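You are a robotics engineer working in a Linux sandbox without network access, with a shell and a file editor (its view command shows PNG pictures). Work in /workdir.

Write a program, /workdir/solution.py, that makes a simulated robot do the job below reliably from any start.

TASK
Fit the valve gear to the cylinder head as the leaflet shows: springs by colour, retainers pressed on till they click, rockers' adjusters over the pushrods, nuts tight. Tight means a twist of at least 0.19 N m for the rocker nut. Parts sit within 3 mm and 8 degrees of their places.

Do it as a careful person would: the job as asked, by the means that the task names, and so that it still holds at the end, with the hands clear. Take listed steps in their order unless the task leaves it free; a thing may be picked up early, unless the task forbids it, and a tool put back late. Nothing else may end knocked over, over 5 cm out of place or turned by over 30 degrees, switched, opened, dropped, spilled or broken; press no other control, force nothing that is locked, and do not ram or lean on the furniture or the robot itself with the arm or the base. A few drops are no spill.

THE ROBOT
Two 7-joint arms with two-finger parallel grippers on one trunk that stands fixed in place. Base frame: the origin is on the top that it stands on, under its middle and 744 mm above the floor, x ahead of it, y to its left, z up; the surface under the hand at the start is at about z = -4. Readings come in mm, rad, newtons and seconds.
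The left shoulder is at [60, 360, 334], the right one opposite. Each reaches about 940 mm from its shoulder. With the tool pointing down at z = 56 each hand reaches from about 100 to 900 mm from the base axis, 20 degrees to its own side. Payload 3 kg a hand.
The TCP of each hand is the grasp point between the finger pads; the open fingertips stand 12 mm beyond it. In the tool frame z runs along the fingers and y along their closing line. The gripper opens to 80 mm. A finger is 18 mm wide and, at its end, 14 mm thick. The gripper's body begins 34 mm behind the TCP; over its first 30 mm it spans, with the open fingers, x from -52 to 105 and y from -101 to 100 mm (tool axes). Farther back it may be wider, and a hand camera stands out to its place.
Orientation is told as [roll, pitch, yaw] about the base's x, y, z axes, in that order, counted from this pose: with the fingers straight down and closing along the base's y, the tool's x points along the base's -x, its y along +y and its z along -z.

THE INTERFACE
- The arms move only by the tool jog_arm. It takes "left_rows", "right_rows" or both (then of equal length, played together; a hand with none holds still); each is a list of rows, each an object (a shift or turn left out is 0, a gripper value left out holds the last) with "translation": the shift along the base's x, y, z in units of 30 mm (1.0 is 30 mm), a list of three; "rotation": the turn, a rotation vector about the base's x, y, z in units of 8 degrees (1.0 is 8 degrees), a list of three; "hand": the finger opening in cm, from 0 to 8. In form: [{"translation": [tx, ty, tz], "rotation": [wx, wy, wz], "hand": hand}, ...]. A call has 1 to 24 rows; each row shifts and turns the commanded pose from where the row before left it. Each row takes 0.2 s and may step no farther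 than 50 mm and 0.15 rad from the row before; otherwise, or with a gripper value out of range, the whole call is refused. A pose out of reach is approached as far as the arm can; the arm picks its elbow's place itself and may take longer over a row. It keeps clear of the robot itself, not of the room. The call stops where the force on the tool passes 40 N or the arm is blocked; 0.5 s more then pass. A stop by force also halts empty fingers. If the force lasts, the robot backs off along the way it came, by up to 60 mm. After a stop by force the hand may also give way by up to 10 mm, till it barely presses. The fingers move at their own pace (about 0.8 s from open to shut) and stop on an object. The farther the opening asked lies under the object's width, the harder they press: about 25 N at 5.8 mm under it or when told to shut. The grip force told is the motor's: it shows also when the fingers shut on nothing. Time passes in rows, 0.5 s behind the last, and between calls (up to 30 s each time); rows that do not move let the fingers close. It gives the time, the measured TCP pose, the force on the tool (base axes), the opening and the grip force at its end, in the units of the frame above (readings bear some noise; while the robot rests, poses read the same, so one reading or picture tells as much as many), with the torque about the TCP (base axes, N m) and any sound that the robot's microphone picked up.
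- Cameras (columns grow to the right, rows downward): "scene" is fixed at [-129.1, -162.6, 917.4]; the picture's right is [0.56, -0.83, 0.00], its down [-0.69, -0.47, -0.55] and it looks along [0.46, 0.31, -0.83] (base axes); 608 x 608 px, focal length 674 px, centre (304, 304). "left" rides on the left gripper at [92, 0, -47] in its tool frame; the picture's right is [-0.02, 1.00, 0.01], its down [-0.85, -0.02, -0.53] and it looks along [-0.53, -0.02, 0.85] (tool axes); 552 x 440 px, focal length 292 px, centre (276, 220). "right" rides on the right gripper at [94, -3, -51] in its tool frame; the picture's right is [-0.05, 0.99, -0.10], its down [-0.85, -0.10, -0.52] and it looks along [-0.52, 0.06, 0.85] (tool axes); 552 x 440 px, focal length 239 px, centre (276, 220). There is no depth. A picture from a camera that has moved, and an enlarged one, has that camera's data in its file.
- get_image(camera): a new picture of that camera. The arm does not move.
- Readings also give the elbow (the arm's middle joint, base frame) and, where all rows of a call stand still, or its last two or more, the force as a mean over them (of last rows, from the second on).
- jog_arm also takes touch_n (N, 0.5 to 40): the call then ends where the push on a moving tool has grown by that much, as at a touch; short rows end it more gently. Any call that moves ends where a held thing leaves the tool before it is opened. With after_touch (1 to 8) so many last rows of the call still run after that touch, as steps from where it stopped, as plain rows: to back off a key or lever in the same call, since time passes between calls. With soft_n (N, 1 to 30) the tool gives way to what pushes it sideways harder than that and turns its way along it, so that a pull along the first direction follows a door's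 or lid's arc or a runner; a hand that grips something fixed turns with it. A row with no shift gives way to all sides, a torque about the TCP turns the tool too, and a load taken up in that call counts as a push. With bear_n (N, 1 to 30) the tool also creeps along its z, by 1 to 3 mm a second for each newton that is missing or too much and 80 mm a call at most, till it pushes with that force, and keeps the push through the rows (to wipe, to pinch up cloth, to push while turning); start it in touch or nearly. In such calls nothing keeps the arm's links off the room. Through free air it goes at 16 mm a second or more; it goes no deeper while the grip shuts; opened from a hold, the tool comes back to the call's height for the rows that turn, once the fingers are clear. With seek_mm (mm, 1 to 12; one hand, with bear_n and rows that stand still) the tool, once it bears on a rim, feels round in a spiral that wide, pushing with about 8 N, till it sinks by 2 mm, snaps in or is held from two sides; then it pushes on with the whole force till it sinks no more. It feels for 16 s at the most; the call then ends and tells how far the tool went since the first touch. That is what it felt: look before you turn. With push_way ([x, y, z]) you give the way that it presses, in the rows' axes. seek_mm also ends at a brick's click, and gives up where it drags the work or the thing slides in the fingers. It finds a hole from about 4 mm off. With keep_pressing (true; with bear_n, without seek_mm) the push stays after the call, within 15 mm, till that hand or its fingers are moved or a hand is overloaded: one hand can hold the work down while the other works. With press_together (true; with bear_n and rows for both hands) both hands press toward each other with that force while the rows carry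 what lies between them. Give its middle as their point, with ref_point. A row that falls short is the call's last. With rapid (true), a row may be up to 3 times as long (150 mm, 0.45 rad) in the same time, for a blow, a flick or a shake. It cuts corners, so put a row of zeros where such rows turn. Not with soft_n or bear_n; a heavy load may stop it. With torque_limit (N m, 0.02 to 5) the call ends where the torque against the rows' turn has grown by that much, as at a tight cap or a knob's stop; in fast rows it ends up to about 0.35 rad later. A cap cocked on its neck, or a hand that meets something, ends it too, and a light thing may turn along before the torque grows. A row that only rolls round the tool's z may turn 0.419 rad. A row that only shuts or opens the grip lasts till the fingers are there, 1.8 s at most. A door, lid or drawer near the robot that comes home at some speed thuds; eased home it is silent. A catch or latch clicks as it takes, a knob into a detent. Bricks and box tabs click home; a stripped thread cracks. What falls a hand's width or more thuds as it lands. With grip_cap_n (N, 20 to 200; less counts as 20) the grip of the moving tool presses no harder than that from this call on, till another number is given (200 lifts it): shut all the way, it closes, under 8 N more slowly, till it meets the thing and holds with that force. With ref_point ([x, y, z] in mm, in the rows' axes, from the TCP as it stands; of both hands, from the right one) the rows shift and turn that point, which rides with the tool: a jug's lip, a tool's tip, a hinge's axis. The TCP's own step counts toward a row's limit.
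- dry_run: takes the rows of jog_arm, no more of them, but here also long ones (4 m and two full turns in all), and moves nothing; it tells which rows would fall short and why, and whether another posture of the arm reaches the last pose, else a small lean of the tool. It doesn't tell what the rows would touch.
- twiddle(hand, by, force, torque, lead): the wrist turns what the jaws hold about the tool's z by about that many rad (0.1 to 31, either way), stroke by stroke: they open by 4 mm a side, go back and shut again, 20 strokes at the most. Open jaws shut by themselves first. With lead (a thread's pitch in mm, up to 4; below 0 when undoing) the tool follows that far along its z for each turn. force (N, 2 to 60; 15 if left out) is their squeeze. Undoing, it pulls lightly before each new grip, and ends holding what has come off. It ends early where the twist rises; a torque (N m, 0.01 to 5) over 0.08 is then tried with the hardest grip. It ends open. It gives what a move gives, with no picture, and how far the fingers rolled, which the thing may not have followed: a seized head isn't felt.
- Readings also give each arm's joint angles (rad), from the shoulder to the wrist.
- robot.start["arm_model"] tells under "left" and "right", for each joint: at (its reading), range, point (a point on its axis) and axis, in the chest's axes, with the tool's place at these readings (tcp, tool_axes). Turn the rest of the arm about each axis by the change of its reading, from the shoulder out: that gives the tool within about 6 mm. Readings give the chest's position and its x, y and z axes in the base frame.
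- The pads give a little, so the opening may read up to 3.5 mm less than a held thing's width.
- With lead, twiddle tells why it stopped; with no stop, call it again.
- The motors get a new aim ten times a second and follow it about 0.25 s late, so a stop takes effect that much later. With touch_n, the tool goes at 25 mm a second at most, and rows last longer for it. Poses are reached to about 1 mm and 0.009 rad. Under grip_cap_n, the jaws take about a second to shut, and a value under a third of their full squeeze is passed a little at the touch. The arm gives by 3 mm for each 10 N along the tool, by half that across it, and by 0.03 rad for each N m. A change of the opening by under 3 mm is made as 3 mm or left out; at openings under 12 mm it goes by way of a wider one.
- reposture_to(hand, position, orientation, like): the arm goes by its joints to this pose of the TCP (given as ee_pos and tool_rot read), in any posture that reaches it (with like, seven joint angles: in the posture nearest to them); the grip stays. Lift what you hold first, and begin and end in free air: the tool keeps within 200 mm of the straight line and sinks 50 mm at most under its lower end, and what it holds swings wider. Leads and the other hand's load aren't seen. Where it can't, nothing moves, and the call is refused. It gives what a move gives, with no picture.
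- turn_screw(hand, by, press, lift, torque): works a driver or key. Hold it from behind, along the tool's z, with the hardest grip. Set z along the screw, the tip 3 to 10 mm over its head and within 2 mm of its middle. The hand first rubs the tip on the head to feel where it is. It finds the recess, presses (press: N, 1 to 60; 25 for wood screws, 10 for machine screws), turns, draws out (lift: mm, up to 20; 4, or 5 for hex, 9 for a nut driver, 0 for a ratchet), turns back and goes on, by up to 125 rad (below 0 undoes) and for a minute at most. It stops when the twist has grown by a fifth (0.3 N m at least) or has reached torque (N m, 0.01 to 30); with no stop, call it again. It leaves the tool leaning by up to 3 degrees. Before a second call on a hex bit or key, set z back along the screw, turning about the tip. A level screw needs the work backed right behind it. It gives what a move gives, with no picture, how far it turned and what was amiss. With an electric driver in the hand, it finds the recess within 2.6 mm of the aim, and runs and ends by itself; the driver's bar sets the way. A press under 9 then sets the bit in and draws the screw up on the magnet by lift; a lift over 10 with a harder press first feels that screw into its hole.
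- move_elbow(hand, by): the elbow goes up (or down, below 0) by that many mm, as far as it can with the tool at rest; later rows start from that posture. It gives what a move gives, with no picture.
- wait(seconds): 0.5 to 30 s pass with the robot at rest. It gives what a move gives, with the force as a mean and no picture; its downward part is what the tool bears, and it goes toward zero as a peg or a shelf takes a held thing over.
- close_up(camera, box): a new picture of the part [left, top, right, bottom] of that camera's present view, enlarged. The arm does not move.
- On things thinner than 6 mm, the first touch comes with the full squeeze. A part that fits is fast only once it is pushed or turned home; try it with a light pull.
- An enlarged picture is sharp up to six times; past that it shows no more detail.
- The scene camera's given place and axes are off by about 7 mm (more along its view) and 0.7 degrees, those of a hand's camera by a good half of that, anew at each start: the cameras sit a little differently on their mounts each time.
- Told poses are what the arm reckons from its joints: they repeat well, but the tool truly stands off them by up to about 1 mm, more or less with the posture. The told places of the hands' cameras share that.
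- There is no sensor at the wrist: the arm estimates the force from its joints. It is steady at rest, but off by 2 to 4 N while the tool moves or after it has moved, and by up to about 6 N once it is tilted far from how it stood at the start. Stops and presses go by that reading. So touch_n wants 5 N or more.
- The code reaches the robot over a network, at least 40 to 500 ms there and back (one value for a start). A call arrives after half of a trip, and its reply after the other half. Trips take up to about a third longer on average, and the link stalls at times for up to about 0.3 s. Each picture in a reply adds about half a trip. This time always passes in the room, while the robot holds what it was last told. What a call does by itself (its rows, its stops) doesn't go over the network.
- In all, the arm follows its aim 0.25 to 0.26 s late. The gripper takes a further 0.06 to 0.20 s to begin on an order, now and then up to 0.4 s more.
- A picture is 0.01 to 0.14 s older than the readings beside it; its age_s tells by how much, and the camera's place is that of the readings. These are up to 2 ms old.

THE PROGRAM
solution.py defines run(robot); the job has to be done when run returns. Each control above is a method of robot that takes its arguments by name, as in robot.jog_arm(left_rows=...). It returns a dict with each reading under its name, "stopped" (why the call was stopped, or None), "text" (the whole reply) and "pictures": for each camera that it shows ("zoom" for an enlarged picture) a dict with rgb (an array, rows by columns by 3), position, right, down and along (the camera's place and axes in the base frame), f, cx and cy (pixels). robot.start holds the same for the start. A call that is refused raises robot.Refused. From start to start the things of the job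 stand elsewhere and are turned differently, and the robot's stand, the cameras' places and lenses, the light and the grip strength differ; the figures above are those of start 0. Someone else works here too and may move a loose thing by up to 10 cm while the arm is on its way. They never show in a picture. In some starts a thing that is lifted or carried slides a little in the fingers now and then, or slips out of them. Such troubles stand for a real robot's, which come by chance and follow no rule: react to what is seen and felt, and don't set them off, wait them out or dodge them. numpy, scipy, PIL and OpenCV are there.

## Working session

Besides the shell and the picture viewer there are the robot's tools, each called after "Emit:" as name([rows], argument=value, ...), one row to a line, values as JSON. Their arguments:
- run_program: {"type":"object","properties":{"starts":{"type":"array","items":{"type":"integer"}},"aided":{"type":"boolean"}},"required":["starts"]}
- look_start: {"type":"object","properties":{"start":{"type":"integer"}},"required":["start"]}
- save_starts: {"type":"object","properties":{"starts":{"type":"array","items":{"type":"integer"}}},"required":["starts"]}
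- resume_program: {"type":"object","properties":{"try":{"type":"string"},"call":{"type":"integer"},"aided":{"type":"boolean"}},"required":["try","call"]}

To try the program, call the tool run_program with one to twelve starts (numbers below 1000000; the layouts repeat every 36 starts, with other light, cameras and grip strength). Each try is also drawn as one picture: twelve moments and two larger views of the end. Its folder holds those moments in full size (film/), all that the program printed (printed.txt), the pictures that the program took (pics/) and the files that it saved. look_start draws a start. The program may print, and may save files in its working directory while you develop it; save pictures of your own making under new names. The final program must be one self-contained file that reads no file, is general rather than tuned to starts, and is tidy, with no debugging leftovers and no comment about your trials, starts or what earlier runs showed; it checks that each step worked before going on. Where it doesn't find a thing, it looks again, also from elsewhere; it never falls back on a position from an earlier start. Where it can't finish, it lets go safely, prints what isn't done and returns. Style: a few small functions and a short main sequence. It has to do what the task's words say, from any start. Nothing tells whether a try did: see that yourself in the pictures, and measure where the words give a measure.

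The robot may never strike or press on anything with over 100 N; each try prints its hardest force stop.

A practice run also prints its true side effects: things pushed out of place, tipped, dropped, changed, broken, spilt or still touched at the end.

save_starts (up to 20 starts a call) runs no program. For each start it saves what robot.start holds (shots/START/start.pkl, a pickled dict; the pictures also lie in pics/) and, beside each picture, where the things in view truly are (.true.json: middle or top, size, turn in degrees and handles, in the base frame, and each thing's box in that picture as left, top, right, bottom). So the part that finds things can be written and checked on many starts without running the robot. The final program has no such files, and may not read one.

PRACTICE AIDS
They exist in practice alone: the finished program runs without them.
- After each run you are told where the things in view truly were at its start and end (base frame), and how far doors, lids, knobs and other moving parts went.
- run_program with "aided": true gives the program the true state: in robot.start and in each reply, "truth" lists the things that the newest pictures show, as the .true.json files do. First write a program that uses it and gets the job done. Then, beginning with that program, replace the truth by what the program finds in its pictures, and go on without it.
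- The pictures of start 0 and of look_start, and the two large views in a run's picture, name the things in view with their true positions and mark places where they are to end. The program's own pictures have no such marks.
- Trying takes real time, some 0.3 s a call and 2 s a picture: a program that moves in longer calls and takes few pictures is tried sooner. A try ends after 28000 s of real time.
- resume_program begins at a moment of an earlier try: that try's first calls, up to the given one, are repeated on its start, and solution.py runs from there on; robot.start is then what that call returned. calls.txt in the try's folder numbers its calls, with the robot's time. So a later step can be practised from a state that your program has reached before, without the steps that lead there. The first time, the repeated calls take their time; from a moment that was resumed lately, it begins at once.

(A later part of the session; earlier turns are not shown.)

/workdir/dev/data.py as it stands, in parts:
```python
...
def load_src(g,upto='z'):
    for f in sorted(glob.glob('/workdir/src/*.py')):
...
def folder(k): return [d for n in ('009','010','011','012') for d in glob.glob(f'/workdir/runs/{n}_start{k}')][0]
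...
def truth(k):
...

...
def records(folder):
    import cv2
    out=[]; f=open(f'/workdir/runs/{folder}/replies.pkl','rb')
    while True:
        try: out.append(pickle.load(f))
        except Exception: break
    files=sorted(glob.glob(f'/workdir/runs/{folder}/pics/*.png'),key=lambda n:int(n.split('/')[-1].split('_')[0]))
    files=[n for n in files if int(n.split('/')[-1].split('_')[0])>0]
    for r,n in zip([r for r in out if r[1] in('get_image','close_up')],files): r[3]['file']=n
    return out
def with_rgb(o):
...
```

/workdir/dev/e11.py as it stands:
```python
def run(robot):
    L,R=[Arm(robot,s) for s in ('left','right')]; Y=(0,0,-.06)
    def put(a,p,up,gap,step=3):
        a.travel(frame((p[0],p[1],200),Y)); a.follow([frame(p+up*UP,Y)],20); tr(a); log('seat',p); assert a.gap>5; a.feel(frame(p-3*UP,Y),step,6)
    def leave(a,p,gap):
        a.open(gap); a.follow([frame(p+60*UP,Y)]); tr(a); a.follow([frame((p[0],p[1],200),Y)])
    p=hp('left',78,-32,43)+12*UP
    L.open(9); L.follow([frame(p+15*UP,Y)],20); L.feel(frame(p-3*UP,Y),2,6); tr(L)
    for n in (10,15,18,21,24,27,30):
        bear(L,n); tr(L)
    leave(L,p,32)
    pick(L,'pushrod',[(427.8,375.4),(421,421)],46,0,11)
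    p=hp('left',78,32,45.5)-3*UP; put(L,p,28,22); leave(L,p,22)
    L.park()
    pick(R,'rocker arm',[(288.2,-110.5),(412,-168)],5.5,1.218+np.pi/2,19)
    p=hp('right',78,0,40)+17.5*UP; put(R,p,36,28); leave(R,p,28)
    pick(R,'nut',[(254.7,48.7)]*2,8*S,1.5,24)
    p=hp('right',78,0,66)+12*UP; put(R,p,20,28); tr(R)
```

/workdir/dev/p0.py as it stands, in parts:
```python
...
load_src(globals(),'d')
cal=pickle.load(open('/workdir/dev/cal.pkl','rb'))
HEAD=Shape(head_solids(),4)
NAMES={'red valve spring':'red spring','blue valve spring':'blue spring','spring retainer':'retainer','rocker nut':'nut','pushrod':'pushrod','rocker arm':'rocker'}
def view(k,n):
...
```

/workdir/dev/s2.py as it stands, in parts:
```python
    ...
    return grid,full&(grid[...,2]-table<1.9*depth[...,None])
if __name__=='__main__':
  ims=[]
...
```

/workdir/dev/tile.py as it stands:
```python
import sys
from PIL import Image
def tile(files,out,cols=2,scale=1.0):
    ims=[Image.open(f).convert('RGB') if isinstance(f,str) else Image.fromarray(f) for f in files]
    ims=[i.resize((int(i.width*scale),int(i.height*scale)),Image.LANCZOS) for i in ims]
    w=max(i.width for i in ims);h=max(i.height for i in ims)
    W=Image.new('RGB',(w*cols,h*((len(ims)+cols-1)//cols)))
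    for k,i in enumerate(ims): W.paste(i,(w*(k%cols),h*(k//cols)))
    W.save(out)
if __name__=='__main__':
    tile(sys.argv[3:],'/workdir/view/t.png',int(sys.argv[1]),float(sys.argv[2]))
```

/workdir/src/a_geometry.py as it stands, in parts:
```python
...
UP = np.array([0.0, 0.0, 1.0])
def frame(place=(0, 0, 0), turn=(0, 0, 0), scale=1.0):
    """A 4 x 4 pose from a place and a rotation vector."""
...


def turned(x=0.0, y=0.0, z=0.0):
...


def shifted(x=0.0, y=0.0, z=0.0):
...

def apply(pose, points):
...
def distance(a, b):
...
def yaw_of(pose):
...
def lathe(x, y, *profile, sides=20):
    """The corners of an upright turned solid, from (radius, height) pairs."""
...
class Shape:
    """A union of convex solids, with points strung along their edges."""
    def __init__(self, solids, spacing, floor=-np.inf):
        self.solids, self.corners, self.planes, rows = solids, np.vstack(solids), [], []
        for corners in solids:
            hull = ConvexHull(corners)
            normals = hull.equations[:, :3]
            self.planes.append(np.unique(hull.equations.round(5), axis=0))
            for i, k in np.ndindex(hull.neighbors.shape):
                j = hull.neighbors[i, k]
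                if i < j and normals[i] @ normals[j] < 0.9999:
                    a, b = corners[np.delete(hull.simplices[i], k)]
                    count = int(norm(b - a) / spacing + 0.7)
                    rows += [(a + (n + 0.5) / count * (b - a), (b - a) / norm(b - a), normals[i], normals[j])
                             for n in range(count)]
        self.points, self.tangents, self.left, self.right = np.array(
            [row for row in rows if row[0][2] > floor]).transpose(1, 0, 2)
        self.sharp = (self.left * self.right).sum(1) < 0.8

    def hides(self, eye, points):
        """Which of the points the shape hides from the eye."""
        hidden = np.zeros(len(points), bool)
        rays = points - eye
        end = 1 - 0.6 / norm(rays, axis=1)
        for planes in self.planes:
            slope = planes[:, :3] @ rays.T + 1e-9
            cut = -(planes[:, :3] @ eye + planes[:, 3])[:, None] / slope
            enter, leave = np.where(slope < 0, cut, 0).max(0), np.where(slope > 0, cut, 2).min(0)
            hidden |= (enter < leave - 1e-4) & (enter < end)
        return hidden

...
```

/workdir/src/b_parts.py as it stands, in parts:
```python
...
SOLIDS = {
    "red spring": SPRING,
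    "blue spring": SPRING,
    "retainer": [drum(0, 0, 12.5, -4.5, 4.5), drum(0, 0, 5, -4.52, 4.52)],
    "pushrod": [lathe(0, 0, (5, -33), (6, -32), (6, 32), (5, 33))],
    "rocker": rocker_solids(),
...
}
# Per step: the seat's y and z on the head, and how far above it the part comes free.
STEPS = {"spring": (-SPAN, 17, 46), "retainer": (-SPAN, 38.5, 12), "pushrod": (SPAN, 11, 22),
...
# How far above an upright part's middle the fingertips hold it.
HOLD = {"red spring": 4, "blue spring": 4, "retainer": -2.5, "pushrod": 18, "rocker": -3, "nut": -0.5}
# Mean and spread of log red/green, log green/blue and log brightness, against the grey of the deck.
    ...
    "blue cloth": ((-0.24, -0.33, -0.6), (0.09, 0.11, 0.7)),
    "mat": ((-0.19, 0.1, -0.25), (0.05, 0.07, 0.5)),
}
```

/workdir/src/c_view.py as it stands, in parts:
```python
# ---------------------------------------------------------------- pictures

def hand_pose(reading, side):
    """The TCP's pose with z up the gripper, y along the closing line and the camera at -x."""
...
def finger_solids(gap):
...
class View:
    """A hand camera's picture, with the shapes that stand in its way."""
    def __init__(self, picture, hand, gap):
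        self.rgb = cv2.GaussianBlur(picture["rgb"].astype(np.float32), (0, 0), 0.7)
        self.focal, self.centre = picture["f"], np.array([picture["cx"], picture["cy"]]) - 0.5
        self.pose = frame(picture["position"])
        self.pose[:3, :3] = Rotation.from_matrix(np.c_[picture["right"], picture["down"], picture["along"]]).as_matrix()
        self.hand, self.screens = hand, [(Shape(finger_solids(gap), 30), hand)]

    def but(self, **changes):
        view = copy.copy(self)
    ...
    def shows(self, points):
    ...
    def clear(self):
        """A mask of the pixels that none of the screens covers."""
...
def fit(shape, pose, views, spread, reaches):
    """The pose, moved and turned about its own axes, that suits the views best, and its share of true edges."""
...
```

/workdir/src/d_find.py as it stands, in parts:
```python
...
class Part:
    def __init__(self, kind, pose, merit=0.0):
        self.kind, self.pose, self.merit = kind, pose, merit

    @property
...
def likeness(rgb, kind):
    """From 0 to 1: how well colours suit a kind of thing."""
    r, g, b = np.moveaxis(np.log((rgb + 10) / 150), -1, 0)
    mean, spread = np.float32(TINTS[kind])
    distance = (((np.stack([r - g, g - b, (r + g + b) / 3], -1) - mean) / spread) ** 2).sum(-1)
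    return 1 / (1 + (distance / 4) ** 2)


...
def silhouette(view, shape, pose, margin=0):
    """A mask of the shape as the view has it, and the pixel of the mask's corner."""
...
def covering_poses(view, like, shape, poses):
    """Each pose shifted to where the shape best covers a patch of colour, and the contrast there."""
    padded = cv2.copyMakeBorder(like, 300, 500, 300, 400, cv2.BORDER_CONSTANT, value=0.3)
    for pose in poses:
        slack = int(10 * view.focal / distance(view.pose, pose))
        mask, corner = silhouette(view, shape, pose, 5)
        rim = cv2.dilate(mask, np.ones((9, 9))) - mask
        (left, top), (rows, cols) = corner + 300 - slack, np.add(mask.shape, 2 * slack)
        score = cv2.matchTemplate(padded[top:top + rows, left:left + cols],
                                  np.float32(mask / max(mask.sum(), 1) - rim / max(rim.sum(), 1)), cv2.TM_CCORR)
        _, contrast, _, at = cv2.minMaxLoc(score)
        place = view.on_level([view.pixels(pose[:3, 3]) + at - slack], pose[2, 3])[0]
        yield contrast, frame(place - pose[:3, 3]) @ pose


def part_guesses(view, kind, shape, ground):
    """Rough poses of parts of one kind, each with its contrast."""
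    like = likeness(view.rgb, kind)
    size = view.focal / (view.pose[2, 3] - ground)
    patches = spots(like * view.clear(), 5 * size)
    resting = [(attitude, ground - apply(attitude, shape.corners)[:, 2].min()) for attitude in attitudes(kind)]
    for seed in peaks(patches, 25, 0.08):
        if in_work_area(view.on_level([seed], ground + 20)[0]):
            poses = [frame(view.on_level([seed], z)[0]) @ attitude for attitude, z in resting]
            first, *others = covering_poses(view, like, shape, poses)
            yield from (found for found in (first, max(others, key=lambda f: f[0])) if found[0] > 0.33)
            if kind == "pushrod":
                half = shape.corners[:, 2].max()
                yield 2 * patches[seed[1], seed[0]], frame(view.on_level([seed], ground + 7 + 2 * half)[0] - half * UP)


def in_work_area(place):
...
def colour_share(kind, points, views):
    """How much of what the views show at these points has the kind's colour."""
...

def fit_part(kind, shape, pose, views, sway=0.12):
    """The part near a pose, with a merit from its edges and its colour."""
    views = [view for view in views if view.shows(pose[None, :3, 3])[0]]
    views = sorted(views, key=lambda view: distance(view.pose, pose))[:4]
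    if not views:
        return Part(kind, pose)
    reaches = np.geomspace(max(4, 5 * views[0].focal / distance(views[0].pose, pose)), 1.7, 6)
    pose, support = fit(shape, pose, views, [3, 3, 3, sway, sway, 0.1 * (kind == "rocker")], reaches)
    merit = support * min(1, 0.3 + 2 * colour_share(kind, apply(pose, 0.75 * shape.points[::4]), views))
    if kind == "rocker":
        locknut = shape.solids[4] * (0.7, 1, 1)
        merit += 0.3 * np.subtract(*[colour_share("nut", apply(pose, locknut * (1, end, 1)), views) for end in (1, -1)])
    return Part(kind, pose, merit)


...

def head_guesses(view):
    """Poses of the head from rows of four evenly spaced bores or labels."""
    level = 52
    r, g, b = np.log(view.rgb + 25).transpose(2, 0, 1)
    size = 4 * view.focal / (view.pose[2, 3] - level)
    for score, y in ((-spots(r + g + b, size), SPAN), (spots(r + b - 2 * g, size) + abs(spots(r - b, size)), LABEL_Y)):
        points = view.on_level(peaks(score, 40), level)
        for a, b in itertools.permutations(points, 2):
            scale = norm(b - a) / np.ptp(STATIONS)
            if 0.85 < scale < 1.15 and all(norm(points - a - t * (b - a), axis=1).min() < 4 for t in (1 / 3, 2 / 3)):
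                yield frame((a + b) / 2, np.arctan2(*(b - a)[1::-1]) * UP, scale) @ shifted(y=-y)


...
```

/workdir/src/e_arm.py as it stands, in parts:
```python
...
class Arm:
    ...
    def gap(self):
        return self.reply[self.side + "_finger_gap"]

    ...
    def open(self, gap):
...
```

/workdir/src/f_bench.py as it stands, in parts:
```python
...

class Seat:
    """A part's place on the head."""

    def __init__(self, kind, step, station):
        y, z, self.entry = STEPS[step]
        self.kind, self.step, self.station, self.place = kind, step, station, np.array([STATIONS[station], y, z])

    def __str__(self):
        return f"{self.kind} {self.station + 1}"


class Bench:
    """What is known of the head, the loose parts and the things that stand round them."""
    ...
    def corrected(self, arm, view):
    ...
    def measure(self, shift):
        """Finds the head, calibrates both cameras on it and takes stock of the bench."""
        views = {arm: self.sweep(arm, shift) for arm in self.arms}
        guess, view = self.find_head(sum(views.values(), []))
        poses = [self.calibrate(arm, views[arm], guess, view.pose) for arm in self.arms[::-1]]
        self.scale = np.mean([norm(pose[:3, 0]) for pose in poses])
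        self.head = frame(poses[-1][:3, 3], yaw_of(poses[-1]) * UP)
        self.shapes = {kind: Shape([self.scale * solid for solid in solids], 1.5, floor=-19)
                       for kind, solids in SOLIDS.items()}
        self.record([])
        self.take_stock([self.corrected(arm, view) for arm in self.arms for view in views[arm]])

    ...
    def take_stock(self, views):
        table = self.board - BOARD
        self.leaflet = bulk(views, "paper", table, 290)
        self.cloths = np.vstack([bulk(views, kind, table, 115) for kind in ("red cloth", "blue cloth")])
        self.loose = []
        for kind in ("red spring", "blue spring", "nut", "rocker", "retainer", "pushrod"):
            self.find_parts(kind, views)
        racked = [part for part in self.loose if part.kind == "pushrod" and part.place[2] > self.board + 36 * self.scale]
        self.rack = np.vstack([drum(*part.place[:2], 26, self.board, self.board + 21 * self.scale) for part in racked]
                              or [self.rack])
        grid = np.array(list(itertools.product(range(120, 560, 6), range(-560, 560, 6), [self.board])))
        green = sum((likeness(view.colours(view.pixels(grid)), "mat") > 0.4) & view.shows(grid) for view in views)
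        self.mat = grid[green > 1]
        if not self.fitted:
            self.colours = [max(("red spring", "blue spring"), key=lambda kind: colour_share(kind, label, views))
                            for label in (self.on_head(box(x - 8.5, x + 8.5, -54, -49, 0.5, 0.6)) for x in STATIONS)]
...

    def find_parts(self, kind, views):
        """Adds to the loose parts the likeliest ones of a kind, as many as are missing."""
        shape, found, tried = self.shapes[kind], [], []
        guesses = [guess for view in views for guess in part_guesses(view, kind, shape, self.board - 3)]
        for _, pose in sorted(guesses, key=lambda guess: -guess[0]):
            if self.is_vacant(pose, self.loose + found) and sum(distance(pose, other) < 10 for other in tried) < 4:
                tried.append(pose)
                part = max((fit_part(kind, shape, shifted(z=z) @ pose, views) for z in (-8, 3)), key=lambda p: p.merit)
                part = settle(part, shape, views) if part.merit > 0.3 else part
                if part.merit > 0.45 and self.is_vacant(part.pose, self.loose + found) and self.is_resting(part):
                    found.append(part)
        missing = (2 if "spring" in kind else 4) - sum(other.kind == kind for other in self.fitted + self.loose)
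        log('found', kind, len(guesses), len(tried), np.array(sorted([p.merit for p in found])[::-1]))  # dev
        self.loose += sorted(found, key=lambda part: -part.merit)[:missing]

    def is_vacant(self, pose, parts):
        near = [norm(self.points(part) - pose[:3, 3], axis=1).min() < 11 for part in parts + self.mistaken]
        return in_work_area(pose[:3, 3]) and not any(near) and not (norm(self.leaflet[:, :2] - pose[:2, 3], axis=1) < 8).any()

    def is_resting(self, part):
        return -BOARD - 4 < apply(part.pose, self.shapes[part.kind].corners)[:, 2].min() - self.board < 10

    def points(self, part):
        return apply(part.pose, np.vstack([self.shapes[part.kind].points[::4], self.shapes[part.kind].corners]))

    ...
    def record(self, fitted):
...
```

```bash
cd /workdir && cat > dev/p4.py <<'EOF'
from data import *
import os
load_src(globals(),'g')
log=print
cal=pickle.load(open('/workdir/dev/cal.pkl','rb'))
NAMES={'red valve spring':'red spring','blue valve spring':'blue spring','spring retainer':'retainer','rocker nut':'nut','pushrod':'pushrod','rocker arm':'rocker'}
class Dummy: pass
def bench_for(folder,limit=24):
    k=int(folder.split('start')[1])%36; R=records(folder); r=Dummy(); r.start=R[0][3]; b=Bench(r)
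    if os.path.exists(f'/workdir/runs/{folder}/cal.pkl'):
        c=pickle.load(open(f'/workdir/runs/{folder}/cal.pkl','rb')); b.head=c['head']; s=c['scale']
        for a in b.arms: a.mount,a.gain=c[a.side]
    else:
        Hf,s,_,_=cal[k]['left']; b.head=frame(Hf[:3,3],yaw_of(Hf)*UP)
        for a in b.arms: a.mount=cal[k][a.side][2]; a.gain=np.float32(140/cal[k][a.side][3])
    b.scale=s; b.shapes={kind: Shape([s*solid for solid in solids],1.5,floor=-19) for kind,solids in SOLIDS.items()}; b.record([])
    A={a.side:a for a in b.arms}; V=[]; T=[]
    for n,name,kw,o in R:
        if 'left_ee_pos' in o: last=o
        if name=='get_image' and len(V)<limit:
            h=kw['camera']; V.append(b.corrected(A[h],View(with_rgb(o)['pictures'][h],hand_pose(last,h),last[h+'_finger_gap']))); V[-1].n=n; V[-1].truth=o.get('truth')
        for t in o.get('truth') or []:
            if len(V)<=24 and not any(t['name']==u['name'] and norm(np.subtract(t['centre'],u['centre']))<8 for u in T): T.append(t)
    return b,V,T or truth(k)
if __name__=='__main__':
    for f in sys.argv[1:]:
        print('==',f); b,V,T=bench_for(f); t0=time.time(); log=lambda *a: a[0]=='found' and print('  ',*a); b.take_stock(V[:16]); print('t',round(time.time()-t0),b.colours); used=[]
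        pickle.dump({k:getattr(b,k) for k in ('leaflet','cloths','rack','mat','colours')}|dict(loose=[(p.kind,p.pose,p.merit) for p in b.loose]),open(f'/workdir/runs/{f}/stock.pkl','wb'))
        for t in T:
            if t['name'] in NAMES:
                m=[p for p in b.loose if p.kind==NAMES[t['name']] and norm((p.place-t['centre'])[:2])<6]; used+=m
                if not m or abs(np.degrees(m[0].lean)-t['tilt'])>10: print('BAD',t['name'],t['centre'],t['tilt'],[(p.place,round(np.degrees(p.lean)),round(p.merit,2)) for p in m])
        for p in b.loose:
            if p not in used: print('EXTRA',p.kind,p.place,round(p.lean,2),round(p.merit,2))
EOF
python3 - <<'EOF'
import re
p='/workdir/src/d_find.py'; s=open(p).read()
old=s[s.index('def fit_part('):s.index('def head_guesses(')]
new='''def contrast(kind, shape, pose, view):
    """How much more the part's silhouette has its colour than the rim round it."""
    mask, corner = silhouette(view, shape, pose, 6)
    rim = cv2.dilate(mask, np.ones((11, 11))) - cv2.dilate(mask, np.ones((3, 3)))
    shares = []
    for area in (mask, rim):
        pixels = np.argwhere(area)[::3, ::-1] + corner
        pixels = pixels[(pixels >= 0).all(1) & (pixels < view.rgb.shape[1::-1]).all(1)]
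        pixels = pixels[view.unhanded[pixels[:, 1], pixels[:, 0]] > 0]
        shares.append(likeness(view.rgb[pixels[:, 1], pixels[:, 0]], kind).sum() / (len(pixels) + 1))
    return shares[0] - shares[1]


def fit_part(kind, shape, pose, views, sway=0.12):
    """The part near a pose, with a merit from its edges and its colour."""
    views = sorted(views, key=lambda view: distance(view.pose, pose))
    views = list(itertools.islice((view for view in views if view.shows(apply(pose, shape.points[::9])).mean() > 0.3), 4))
    if not views:
        return Part(kind, pose)
    reaches = np.geomspace(max(4, 5 * views[0].focal / distance(views[0].pose, pose)), 1.7, 6)
    pose, support = fit(shape, pose, views, [3, 3, 3, sway, sway, 0.1 * (kind == "rocker")], reaches)
    merit = support * np.clip(0.4 + 1.3 * np.mean([contrast(kind, shape, pose, view) for view in views]), 0, 1)
    if kind == "rocker":
        locknut = shape.solids[4] * (0.7, 1, 1)
        merit += 0.3 * np.subtract(*[colour_share("nut", apply(pose, locknut * (1, end, 1)), views) for end in (1, -1)])
    return Part(kind, pose, merit, views)


def lookalikes(kind):
    """Rounds of turns after which a part looks much the same."""
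    if kind == "rocker":
        rolls = [turned(z=end) @ turned(y=roll) for end in (0, np.pi) for roll in np.arange(8) * np.pi / 4]
        return [rolls, [turned(x=pitch) for pitch in (-0.25, 0, 0.25)], rolls[:8]]
    leans = [turned(0.7 * np.cos(a), 0.7 * np.sin(a)) for a in np.arange(6) * np.pi / 3]
    return [leans * (kind != "pushrod"), [np.eye(4), turned(x=np.pi)]]


def settle(part, shape, views):
    """The best of the poses that the part might be mistaken for."""
    def best(poses):
        return max([part] + [fit_part(part.kind, shape, pose, views) for pose in poses], key=lambda rival: rival.merit)

    if part.kind != "rocker":
        part = best(frame(part.place + z * UP) for z in (-10, -4, 2))
    for turns in lookalikes(part.kind):
        part = best(part.pose @ turn for turn in turns)
        part = best(shifted(z=z) @ part.pose for z in (-5, 5))
    if part.kind != "rocker" and part.lean < 0.17:
        part = fit_part(part.kind, shape, frame(part.place), views, sway=0)
    return part


'''
s=s.replace(old,new)
s=s.replace('''    def __init__(self, kind, pose, merit=0.0):
        self.kind, self.pose, self.merit = kind, pose, merit
''','''    def __init__(self, kind, pose, merit=0.0, views=()):
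        self.kind, self.pose, self.merit, self.views = kind, pose, merit, list(views)
''')
s=s.replace("_, contrast, _, at = cv2.minMaxLoc(score)","_, best, _, at = cv2.minMaxLoc(score)").replace("yield contrast, frame(place","yield best, frame(place")
s=s.replace('''    distance = (((np.stack([r - g, g - b, (r + g + b) / 3], -1) - mean) / spread) ** 2).sum(-1)
    return 1 / (1 + (distance / 4) ** 2)''','''    misfit = (((np.stack([r - g, g - b, (r + g + b) / 3], -1) - mean) / spread) ** 2).sum(-1)
    return 1 / (1 + (misfit / 4) ** 2)''')
open(p,'w').write(s)
p='/workdir/src/c_view.py'; s=open(p).read()
s=s.replace('''[(Shape(finger_solids(gap), 30), hand)]
''','''[(Shape(finger_solids(gap), 30), hand)]
        self.unhanded = self.clear()
''')
open(p,'w').write(s)
p='/workdir/src/f_bench.py'; s=open(p).read()
old=s[s.index('    def find_parts('):s.index('    def is_resting(')]
new='''    def find_parts(self, kind, views):
        """Adds the parts of one kind to the loose ones."""
        shape, found, tried = self.shapes[kind], [], []
        missing = (2 if "spring" in kind else 4) - sum(seat.kind == kind for seat in self.fitted)
        guesses = [guess for view in views * (missing > 0) for guess in part_guesses(view, kind, shape, self.board - 3)]
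        for _, pose in sorted(guesses, key=lambda guess: -guess[0]):
            if sum(part.merit > SURE for part in found) >= missing or len(tried) > 120:
                break
            if self.is_vacant(pose, self.loose + found) and sum(distance(pose, other) < 12 for other in tried) < 3:
                tried.append(pose)
                part = max((fit_part(kind, shape, shifted(z=z) @ pose, views) for z in (-8, 3)), key=lambda p: p.merit)
                part = settle(part, shape, part.views) if part.merit > 0.28 else part
                if part.merit > LIKELY and self.is_vacant(part.pose, self.loose + found) and self.is_resting(part):
                    found.append(part)
        log('found', kind, len(guesses), len(tried), np.array(sorted([p.merit for p in found])[::-1]))  # dev
        self.loose += sorted(found, key=lambda part: -part.merit)[:missing]

    def is_vacant(self, pose, parts):
        place = pose[:3, 3]
        taken = [norm(self.points(part) - place, axis=1).min() < 11 for part in parts + self.mistaken]
        in_head = (abs(apply(inv(self.head), place)[:2] / self.scale - (0, 3)) < (126, 65)).all()
        return in_work_area(place) and not (any(taken) or in_head or (norm(self.leaflet[:, :2] - place[:2], axis=1) < 8).any())

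'''
s=s.replace(old,new)
s=s.replace("class Seat:","LIKELY, SURE = 0.4, 0.62\n\n\nclass Seat:")
open(p,'w').write(s)
EOF
export OMP_NUM_THREADS=1 OPENBLAS_NUM_THREADS=1; (python3 dev/p4.py 015_start2 015_start5 015_start7 > /tmp/a.txt 2>&1 &  python3 dev/p4.py 024_start37 024_start38 024_start39 024_start43 > /tmp/b.txt 2>&1; wait); cat /tmp/a.txt /tmp/b.txt | grep -v "found .* spring"
```

```text
== 015_start2
   found nut 77 7 [0.66 0.58 0.57 0.46]
   found rocker 64 5 [0.72 0.7  0.65 0.53]
   found retainer 270 4 [0.71 0.7  0.7  0.69]
   found pushrod 518 121 [0.45 0.4 ]
t 49 ['red spring', 'blue spring', 'blue spring', 'red spring']
BAD pushrod [391.0, 408.0, 50.0] 0 []
BAD pushrod [364.0, 507.0, 50.0] 0 []
EXTRA nut [210.69 -93.21  19.53] 0.0 0.58
EXTRA nut [ 205.46 -159.89   19.51] 0.0 0.57
EXTRA nut [ 287.58 -269.5    11.97] 1.54 0.46
EXTRA retainer [210.68 391.64  14.  ] 0.0 0.7
EXTRA retainer [246.16 317.45  13.29] 0.0 0.7
== 015_start5
   found nut 100 4 [0.75 0.71 0.61 0.55]
   found rocker 96 12 [0.78 0.7  0.7  0.6 ]
   found retainer 308 121 [0.65 0.62 0.61 0.6 ]
   found pushrod 534 121 [0.52 0.51 0.47 0.45]
t 59 ['red spring', 'blue spring', 'blue spring', 'red spring']
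EXTRA nut [ 239.8  -124.56   18.05] 0.0 0.75
EXTRA nut [ 222.19 -167.43   18.26] 0.0 0.71
EXTRA nut [ 185.31 -222.     18.11] 0.0 0.55
EXTRA retainer [317.7  386.18  14.2 ] 0.0 0.61
EXTRA retainer [278.37 318.87  12.54] 0.0 0.6
== 015_start7
   found nut 79 4 [0.74 0.71 0.64 0.59]
   found rocker 133 10 [0.71 0.7  0.57 0.45]
   found retainer 209 107 [0.75 0.67 0.58 0.55 0.43 0.41 0.4 ]
   found pushrod 501 121 [0.58 0.52 0.49 0.42]
t 57 ['red spring', 'blue spring', 'blue spring', 'red spring']
BAD rocker arm [200.0, 67.0, 8.0] 0 []
BAD rocker arm [213.0, -86.0, 12.0] 46 [(array([214.75, -85.97,  10.36]), 30, np.float64(0.57))]
EXTRA nut [327.46  14.86  17.15] 0.0 0.71
EXTRA nut [251.68 -66.04  17.26] 0.0 0.64
EXTRA nut [ 240.97 -146.24   17.2 ] 0.0 0.59
EXTRA rocker [201.63  73.12  19.11] 2.8 0.45
EXTRA retainer [221.27 395.88  13.27] 0.0 0.67
EXTRA retainer [302.1  363.73  11.2 ] 0.0 0.58
== 024_start37
   found nut 85 4 [0.77 0.65 0.63 0.61]
   found rocker 81 4 [0.78 0.76 0.75 0.62]
   found retainer 317 7 [0.7  0.7  0.69 0.68]
   found pushrod 475 121 [0.49 0.47 0.45 0.42]
t 47 ['red spring', 'blue spring', 'blue spring', 'red spring']
BAD rocker arm [175.0, 109.0, 5.0] 0 [(array([172.39, 109.48,   2.8 ]), 16, np.float64(0.62))]
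EXTRA nut [ 264.83 -231.8    14.15] 0.0 0.77
EXTRA nut [ 234.25 -148.8    13.71] 0.0 0.65
EXTRA nut [ 223.01 -102.56   13.82] 0.0 0.61
EXTRA retainer [215.12 302.7    8.63] 0.0 0.7
EXTRA retainer [274.69 368.19   8.23] 0.0 0.68
== 024_start38
   found nut 80 4 [0.75 0.6  0.57 0.45]
   found rocker 84 5 [0.74 0.7  0.62 0.55]
   found retainer 287 4 [0.73 0.72 0.68 0.65]
   found pushrod 500 121 [0.45 0.42 0.41]
t 48 ['red spring', 'blue spring', 'blue spring', 'red spring']
BAD pushrod [391.0, 408.0, 50.0] 0 []
EXTRA nut [210.49 -92.71  18.73] 0.0 0.6
EXTRA nut [ 204.76 -159.25   18.73] 0.0 0.57
EXTRA nut [ 285.68 -268.88   11.57] 1.57 0.45
EXTRA retainer [211.05 392.27  15.86] 0.0 0.68
EXTRA retainer [245.7  318.49  13.12] 0.0 0.65
== 024_start39
   found nut 63 4 [0.79 0.74 0.66 0.51]
   found rocker 94 4 [0.87 0.77 0.74 0.67]
   found retainer 267 121 [0.57 0.56 0.53 0.52]
   found pushrod 542 121 []
t 60 ['red spring', 'blue spring', 'blue spring', 'red spring']
BAD pushrod [421.0, 279.0, 48.0] 0 []
BAD pushrod [437.0, 326.0, 48.0] 0 []
BAD pushrod [452.0, 373.0, 48.0] 0 []
BAD pushrod [468.0, 420.0, 48.0] 0 []
EXTRA nut [ 257.92 -182.03   17.59] 0.0 0.79
EXTRA nut [ 285.67 -122.87   18.06] 0.0 0.74
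EXTRA nut [ 171.2  -260.58   17.54] 0.0 0.66
EXTRA retainer [232.34 293.98  13.11] 0.0 0.57
EXTRA retainer [289.04 331.11  14.11] 0.0 0.56
== 024_start43
   found nut 193 97 [0.76 0.74 0.68 0.46]
   found rocker 109 5 [0.79 0.75 0.75 0.67]
   found retainer 273 115 [0.73 0.62 0.57 0.55 0.44 0.43]
   found pushrod 510 121 [0.52 0.47 0.46 0.43 0.41]
t 67 ['red spring', 'blue spring', 'blue spring', 'red spring']
BAD rocker arm [469.0, 157.0, 20.0] 0 [(array([470.4 , 158.33,  16.74]), 10, np.float64(0.67))]
BAD pushrod [431.0, 450.0, 45.0] 0 []
BAD rocker arm [200.0, 67.0, 8.0] 0 [(array([197.84,  66.91,   6.26]), 12, np.float64(0.75))]
EXTRA nut [251.83 -66.09  17.25] 0.0 0.68
EXTRA nut [ 241.41 -146.47   17.81] 0.0 0.46
EXTRA retainer [221.14 395.9   13.74] 0.0 0.62
EXTRA retainer [301.88 363.6   11.67] 0.0 0.57
EXTRA pushrod [463.47 144.2   48.36] 0.22 0.43
```

```bash
cd /workdir && cat > dev/p5.py <<'EOF'
from p4 import *
ims=[]
for f in ('024_start39','024_start38','024_start43'):
    b,V,T=bench_for(f); V=V[:16]; sh=b.shapes['pushrod']
    P=[frame(t['centre']) for t in T if t['name']=='pushrod']
    for p in P:
        q=fit_part('pushrod',sh,p,V); print(q.place-p[:3,3],round(q.merit,2),round(fit(sh,q.pose,q.views,[1,1,1,0,0,0],[2,1.7])[1],2),np.array([contrast('pushrod',sh,q.pose,v) for v in q.views]),round(colour_share('pushrod',apply(q.pose,.75*sh.points[::4]),q.views),2))
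    v=q.views[0]; c=v.pixels(np.mean(P,0)[:3,3]).astype(int); sl=np.s_[max(c[1]-70,0):c[1]+70,max(c[0]-130,0):c[0]+130]
    ims+=[np.clip(v.rgb[sl],0,255).astype(np.uint8),np.dstack([np.uint8(255*likeness(v.rgb,'pushrod'))[sl]]*3)]
tile(ims,'view/t.png',2,2)
EOF
export OMP_NUM_THREADS=1 OPENBLAS_NUM_THREADS=1; python3 dev/p5.py
```

```text
[-0.93  0.58 -0.13] 0.4 0.48 [0.34 0.2  0.39 0.39] 0.5
[-1.22 -0.09 -0.89] 0.39 0.46 [0.35 0.28 0.41 0.32] 0.44
[ 0.55 -0.15  0.08] 0.41 0.47 [0.45 0.27 0.35 0.37] 0.49
[ 0.18  1.62 -0.13] 0.41 0.49 [0.42 0.36 0.24 0.36] 0.47
[ 0.22 -1.2  -0.21] 0.47 0.57 [0.54 0.24 0.33 0.21] 0.41
[-0.24  1.13 -0.24] 0.41 0.55 [0.39 0.01 0.22 0.27] 0.36
[ 1.07  0.44 -0.19] 0.42 0.56 [0.14 0.28 0.34 0.32] 0.34
[-0.19 -0.19 -0.11] 0.43 0.58 [0.21 0.35 0.17 0.32] 0.34
[-0.07 -0.17 -0.51] 0.54 0.52 [0.58 0.24 0.37 0.34] 0.53
[-0.75  0.27 -0.3 ] 0.42 0.5 [0.36 0.31 0.34 0.36] 0.44
[-0.26 -0.91 -0.4 ] 0.49 0.56 [0.41 0.29 0.37 0.41] 0.5
[ 0.35 -1.08 -0.59] 0.49 0.56 [0.45 0.23 0.32 0.43] 0.48
```

View /workdir/view/t.png

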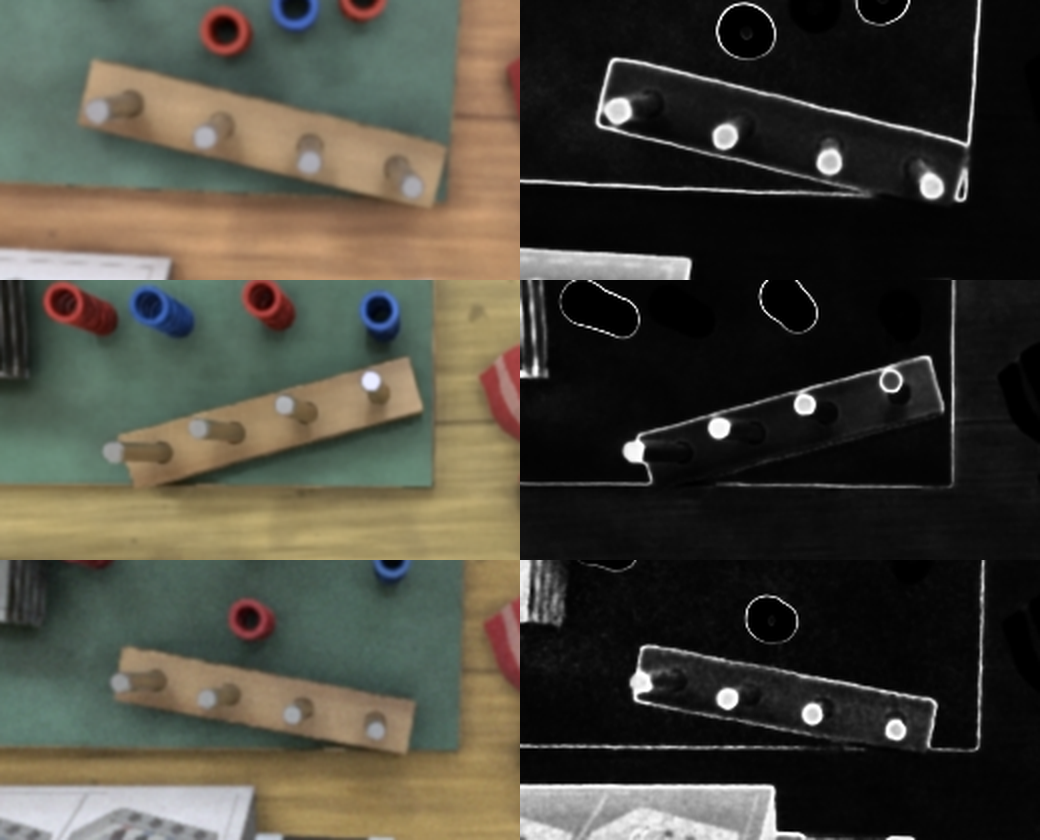

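```bash
cd /workdir && python3 - <<'EOF'
def edit(p,*pairs):
    p='/workdir/src/'+p; s=open(p).read()
    for a,b in pairs:
        assert a in s,a
        s=s.replace(a,b)
    open(p,'w').write(s)
open('/workdir/dev/ed.py','w').write('''def edit(p,*pairs):
    p='/workdir/src/'+p; s=open(p).read()
    for a,b in pairs:
        if isinstance(a,tuple):
            i=s.index(a[0]); j=s.index(a[1],i) if a[1] else len(s); s=s[:i]+b+s[j:]
        else:
            assert a in s,a
            s=s.replace(a,b)
    open(p,'w').write(s)
''')
edit('a_geometry.py',('''        hidden = np.zeros(len(points), bool)
        rays = points - eye
        end = 1 - 0.6 / norm(rays, axis=1)
        for planes in self.planes:
            slope = planes[:, :3] @ rays.T + 1e-9
''','''        hidden = np.zeros(len(points), bool)
        rays, middles = points - eye, self.middles - eye
        lengths = norm(rays, axis=1)
        end = 1 - 0.6 / lengths
        aside = (middles ** 2).sum(1) - (middles @ rays.T / lengths).max(1, initial=0) ** 2
        for planes in itertools.compress(self.planes, aside < self.radii ** 2):
            slope = planes[:, :3] @ rays.T + 1e-9
'''),('''        self.sharp = (self.left * self.right).sum(1) < 0.8
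''','''        self.sharp = (self.left * self.right).sum(1) < 0.8
        self.middles = np.array([solid.mean(0) for solid in solids])
        self.radii = np.array([norm(solid - solid.mean(0), axis=1).max() for solid in solids])
'''))
edit('b_parts.py',('''# Per step''','''# A standing pushrod's sides mirror what is round them, so it is known by its top.
ROD_TOP = lathe(0, 0, (6, 24), (6, 32), (5, 33))
# Per step'''),('"red spring": 4, "blue spring": 4','"red spring": 6, "blue spring": 6'))
edit('d_find.py',('''def fit_part(kind, shape, pose, views, sway=0.12):
    """The part near a pose, with a merit from its edges and its colour."""
''','''def fit_part(kind, shapes, pose, views, sway=0.12):
    """The part near a pose, with a merit from its edges and its colour."""
    shape, sway = (shapes["rod top"], 0) if kind == "pushrod" and pose[2, 2] > 0.95 else (shapes[kind], sway)
'''),('def settle(part, shape, views)','def settle(part, shapes, views)'),('fit_part(part.kind, shape,','fit_part(part.kind, shapes,'),
('''    if part.kind != "rocker":
        part = best(frame''','''    if part.kind not in ("rocker", "pushrod"):
        part = best(frame'''),
('''[leans * (kind != "pushrod"), [np.eye(4), turned(x=np.pi)]]''','''[[]] if kind == "pushrod" else [leans, [turned(x=np.pi)]]'''),
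('yield 2 * patches','yield 3 * patches'))
edit('f_bench.py',('fit_part(kind, shape,','fit_part(kind, self.shapes,'),('settle(part, shape,','settle(part, self.shapes,'),
('''        self.shapes = {kind: Shape([self.scale * solid for solid in solids], 1.5, floor=-19)
                       for kind, solids in SOLIDS.items()}
''','''        self.shapes = part_shapes(self.scale)
'''))
edit('b_parts.py',('''    "mat": ((-0.19, 0.1, -0.25), (0.05, 0.07, 0.5)),
}
''','''    "mat": ((-0.19, 0.1, -0.25), (0.05, 0.07, 0.5)),
}


def part_shapes(scale):
    shapes = {kind: Shape([scale * solid for solid in solids], 1.5) for kind, solids in SOLIDS.items()}
    return shapes | {"rod top": Shape([scale * ROD_TOP], 1.0, floor=24.2 * scale)}
'''))
EOF
sed -i 's/b.shapes={kind: Shape(\[s\*solid for solid in solids\],1.5,floor=-19) for kind,solids in SOLIDS.items()}/b.shapes=part_shapes(s)/; s/if p not in used: print/if p not in used and (p.kind not in ("nut","retainer") or p.lean>.1 or p.merit<.5): print/' dev/p4.py
export OMP_NUM_THREADS=1 OPENBLAS_NUM_THREADS=1; (python3 dev/p4.py 015_start2 015_start5 015_start7 > /tmp/a.txt 2>&1 &  python3 dev/p4.py 024_start37 024_start38 024_start39 024_start43 > /tmp/b.txt 2>&1; wait); cat /tmp/a.txt /tmp/b.txt | grep -v "found .*\(spring\|nut\|retainer\|rocker\)" | cut -c1-130
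```

```text
== 015_start2
   found pushrod 518 121 [0.62 0.58 0.57 0.55]
t 38 ['red spring', 'blue spring', 'blue spring', 'red spring']
EXTRA nut [ 287.58 -269.5    11.97] 1.54 0.46
== 015_start5
   found pushrod 534 121 [0.65 0.64 0.62 0.58 0.44]
t 45 ['red spring', 'blue spring', 'blue spring', 'red spring']
== 015_start7
   found pushrod 501 121 [0.6  0.58 0.57 0.56]
t 44 ['red spring', 'blue spring', 'blue spring', 'red spring']
BAD rocker arm [200.0, 67.0, 8.0] 0 []
BAD rocker arm [213.0, -86.0, 12.0] 46 [(array([214.75, -85.97,  10.36]), 30, np.float64(0.57))]
EXTRA rocker [201.63  73.12  19.11] 2.8 0.45
== 024_start37
   found pushrod 475 121 [0.62 0.62 0.59 0.56]
t 36 ['red spring', 'blue spring', 'blue spring', 'red spring']
BAD rocker arm [175.0, 109.0, 5.0] 0 [(array([172.39, 109.48,   2.8 ]), 16, np.float64(0.62))]
== 024_start38
   found pushrod 500 121 [0.59 0.58 0.57 0.56]
t 37 ['red spring', 'blue spring', 'blue spring', 'red spring']
EXTRA nut [ 285.68 -268.88   11.57] 1.57 0.45
== 024_start39
   found pushrod 542 121 [0.52 0.51 0.49 0.47]
t 44 ['red spring', 'blue spring', 'blue spring', 'red spring']
== 024_start43
   found pushrod 510 121 [0.59 0.59 0.57 0.56]
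t 50 ['red spring', 'blue spring', 'blue spring', 'red spring']
BAD rocker arm [469.0, 157.0, 20.0] 0 [(array([470.4 , 158.33,  16.74]), 10, np.float64(0.67))]
BAD rocker arm [200.0, 67.0, 8.0] 0 [(array([197.84,  66.91,   6.26]), 12, np.float64(0.75))]
EXTRA nut [ 241.41 -146.47   17.81] 0.0 0.46
```

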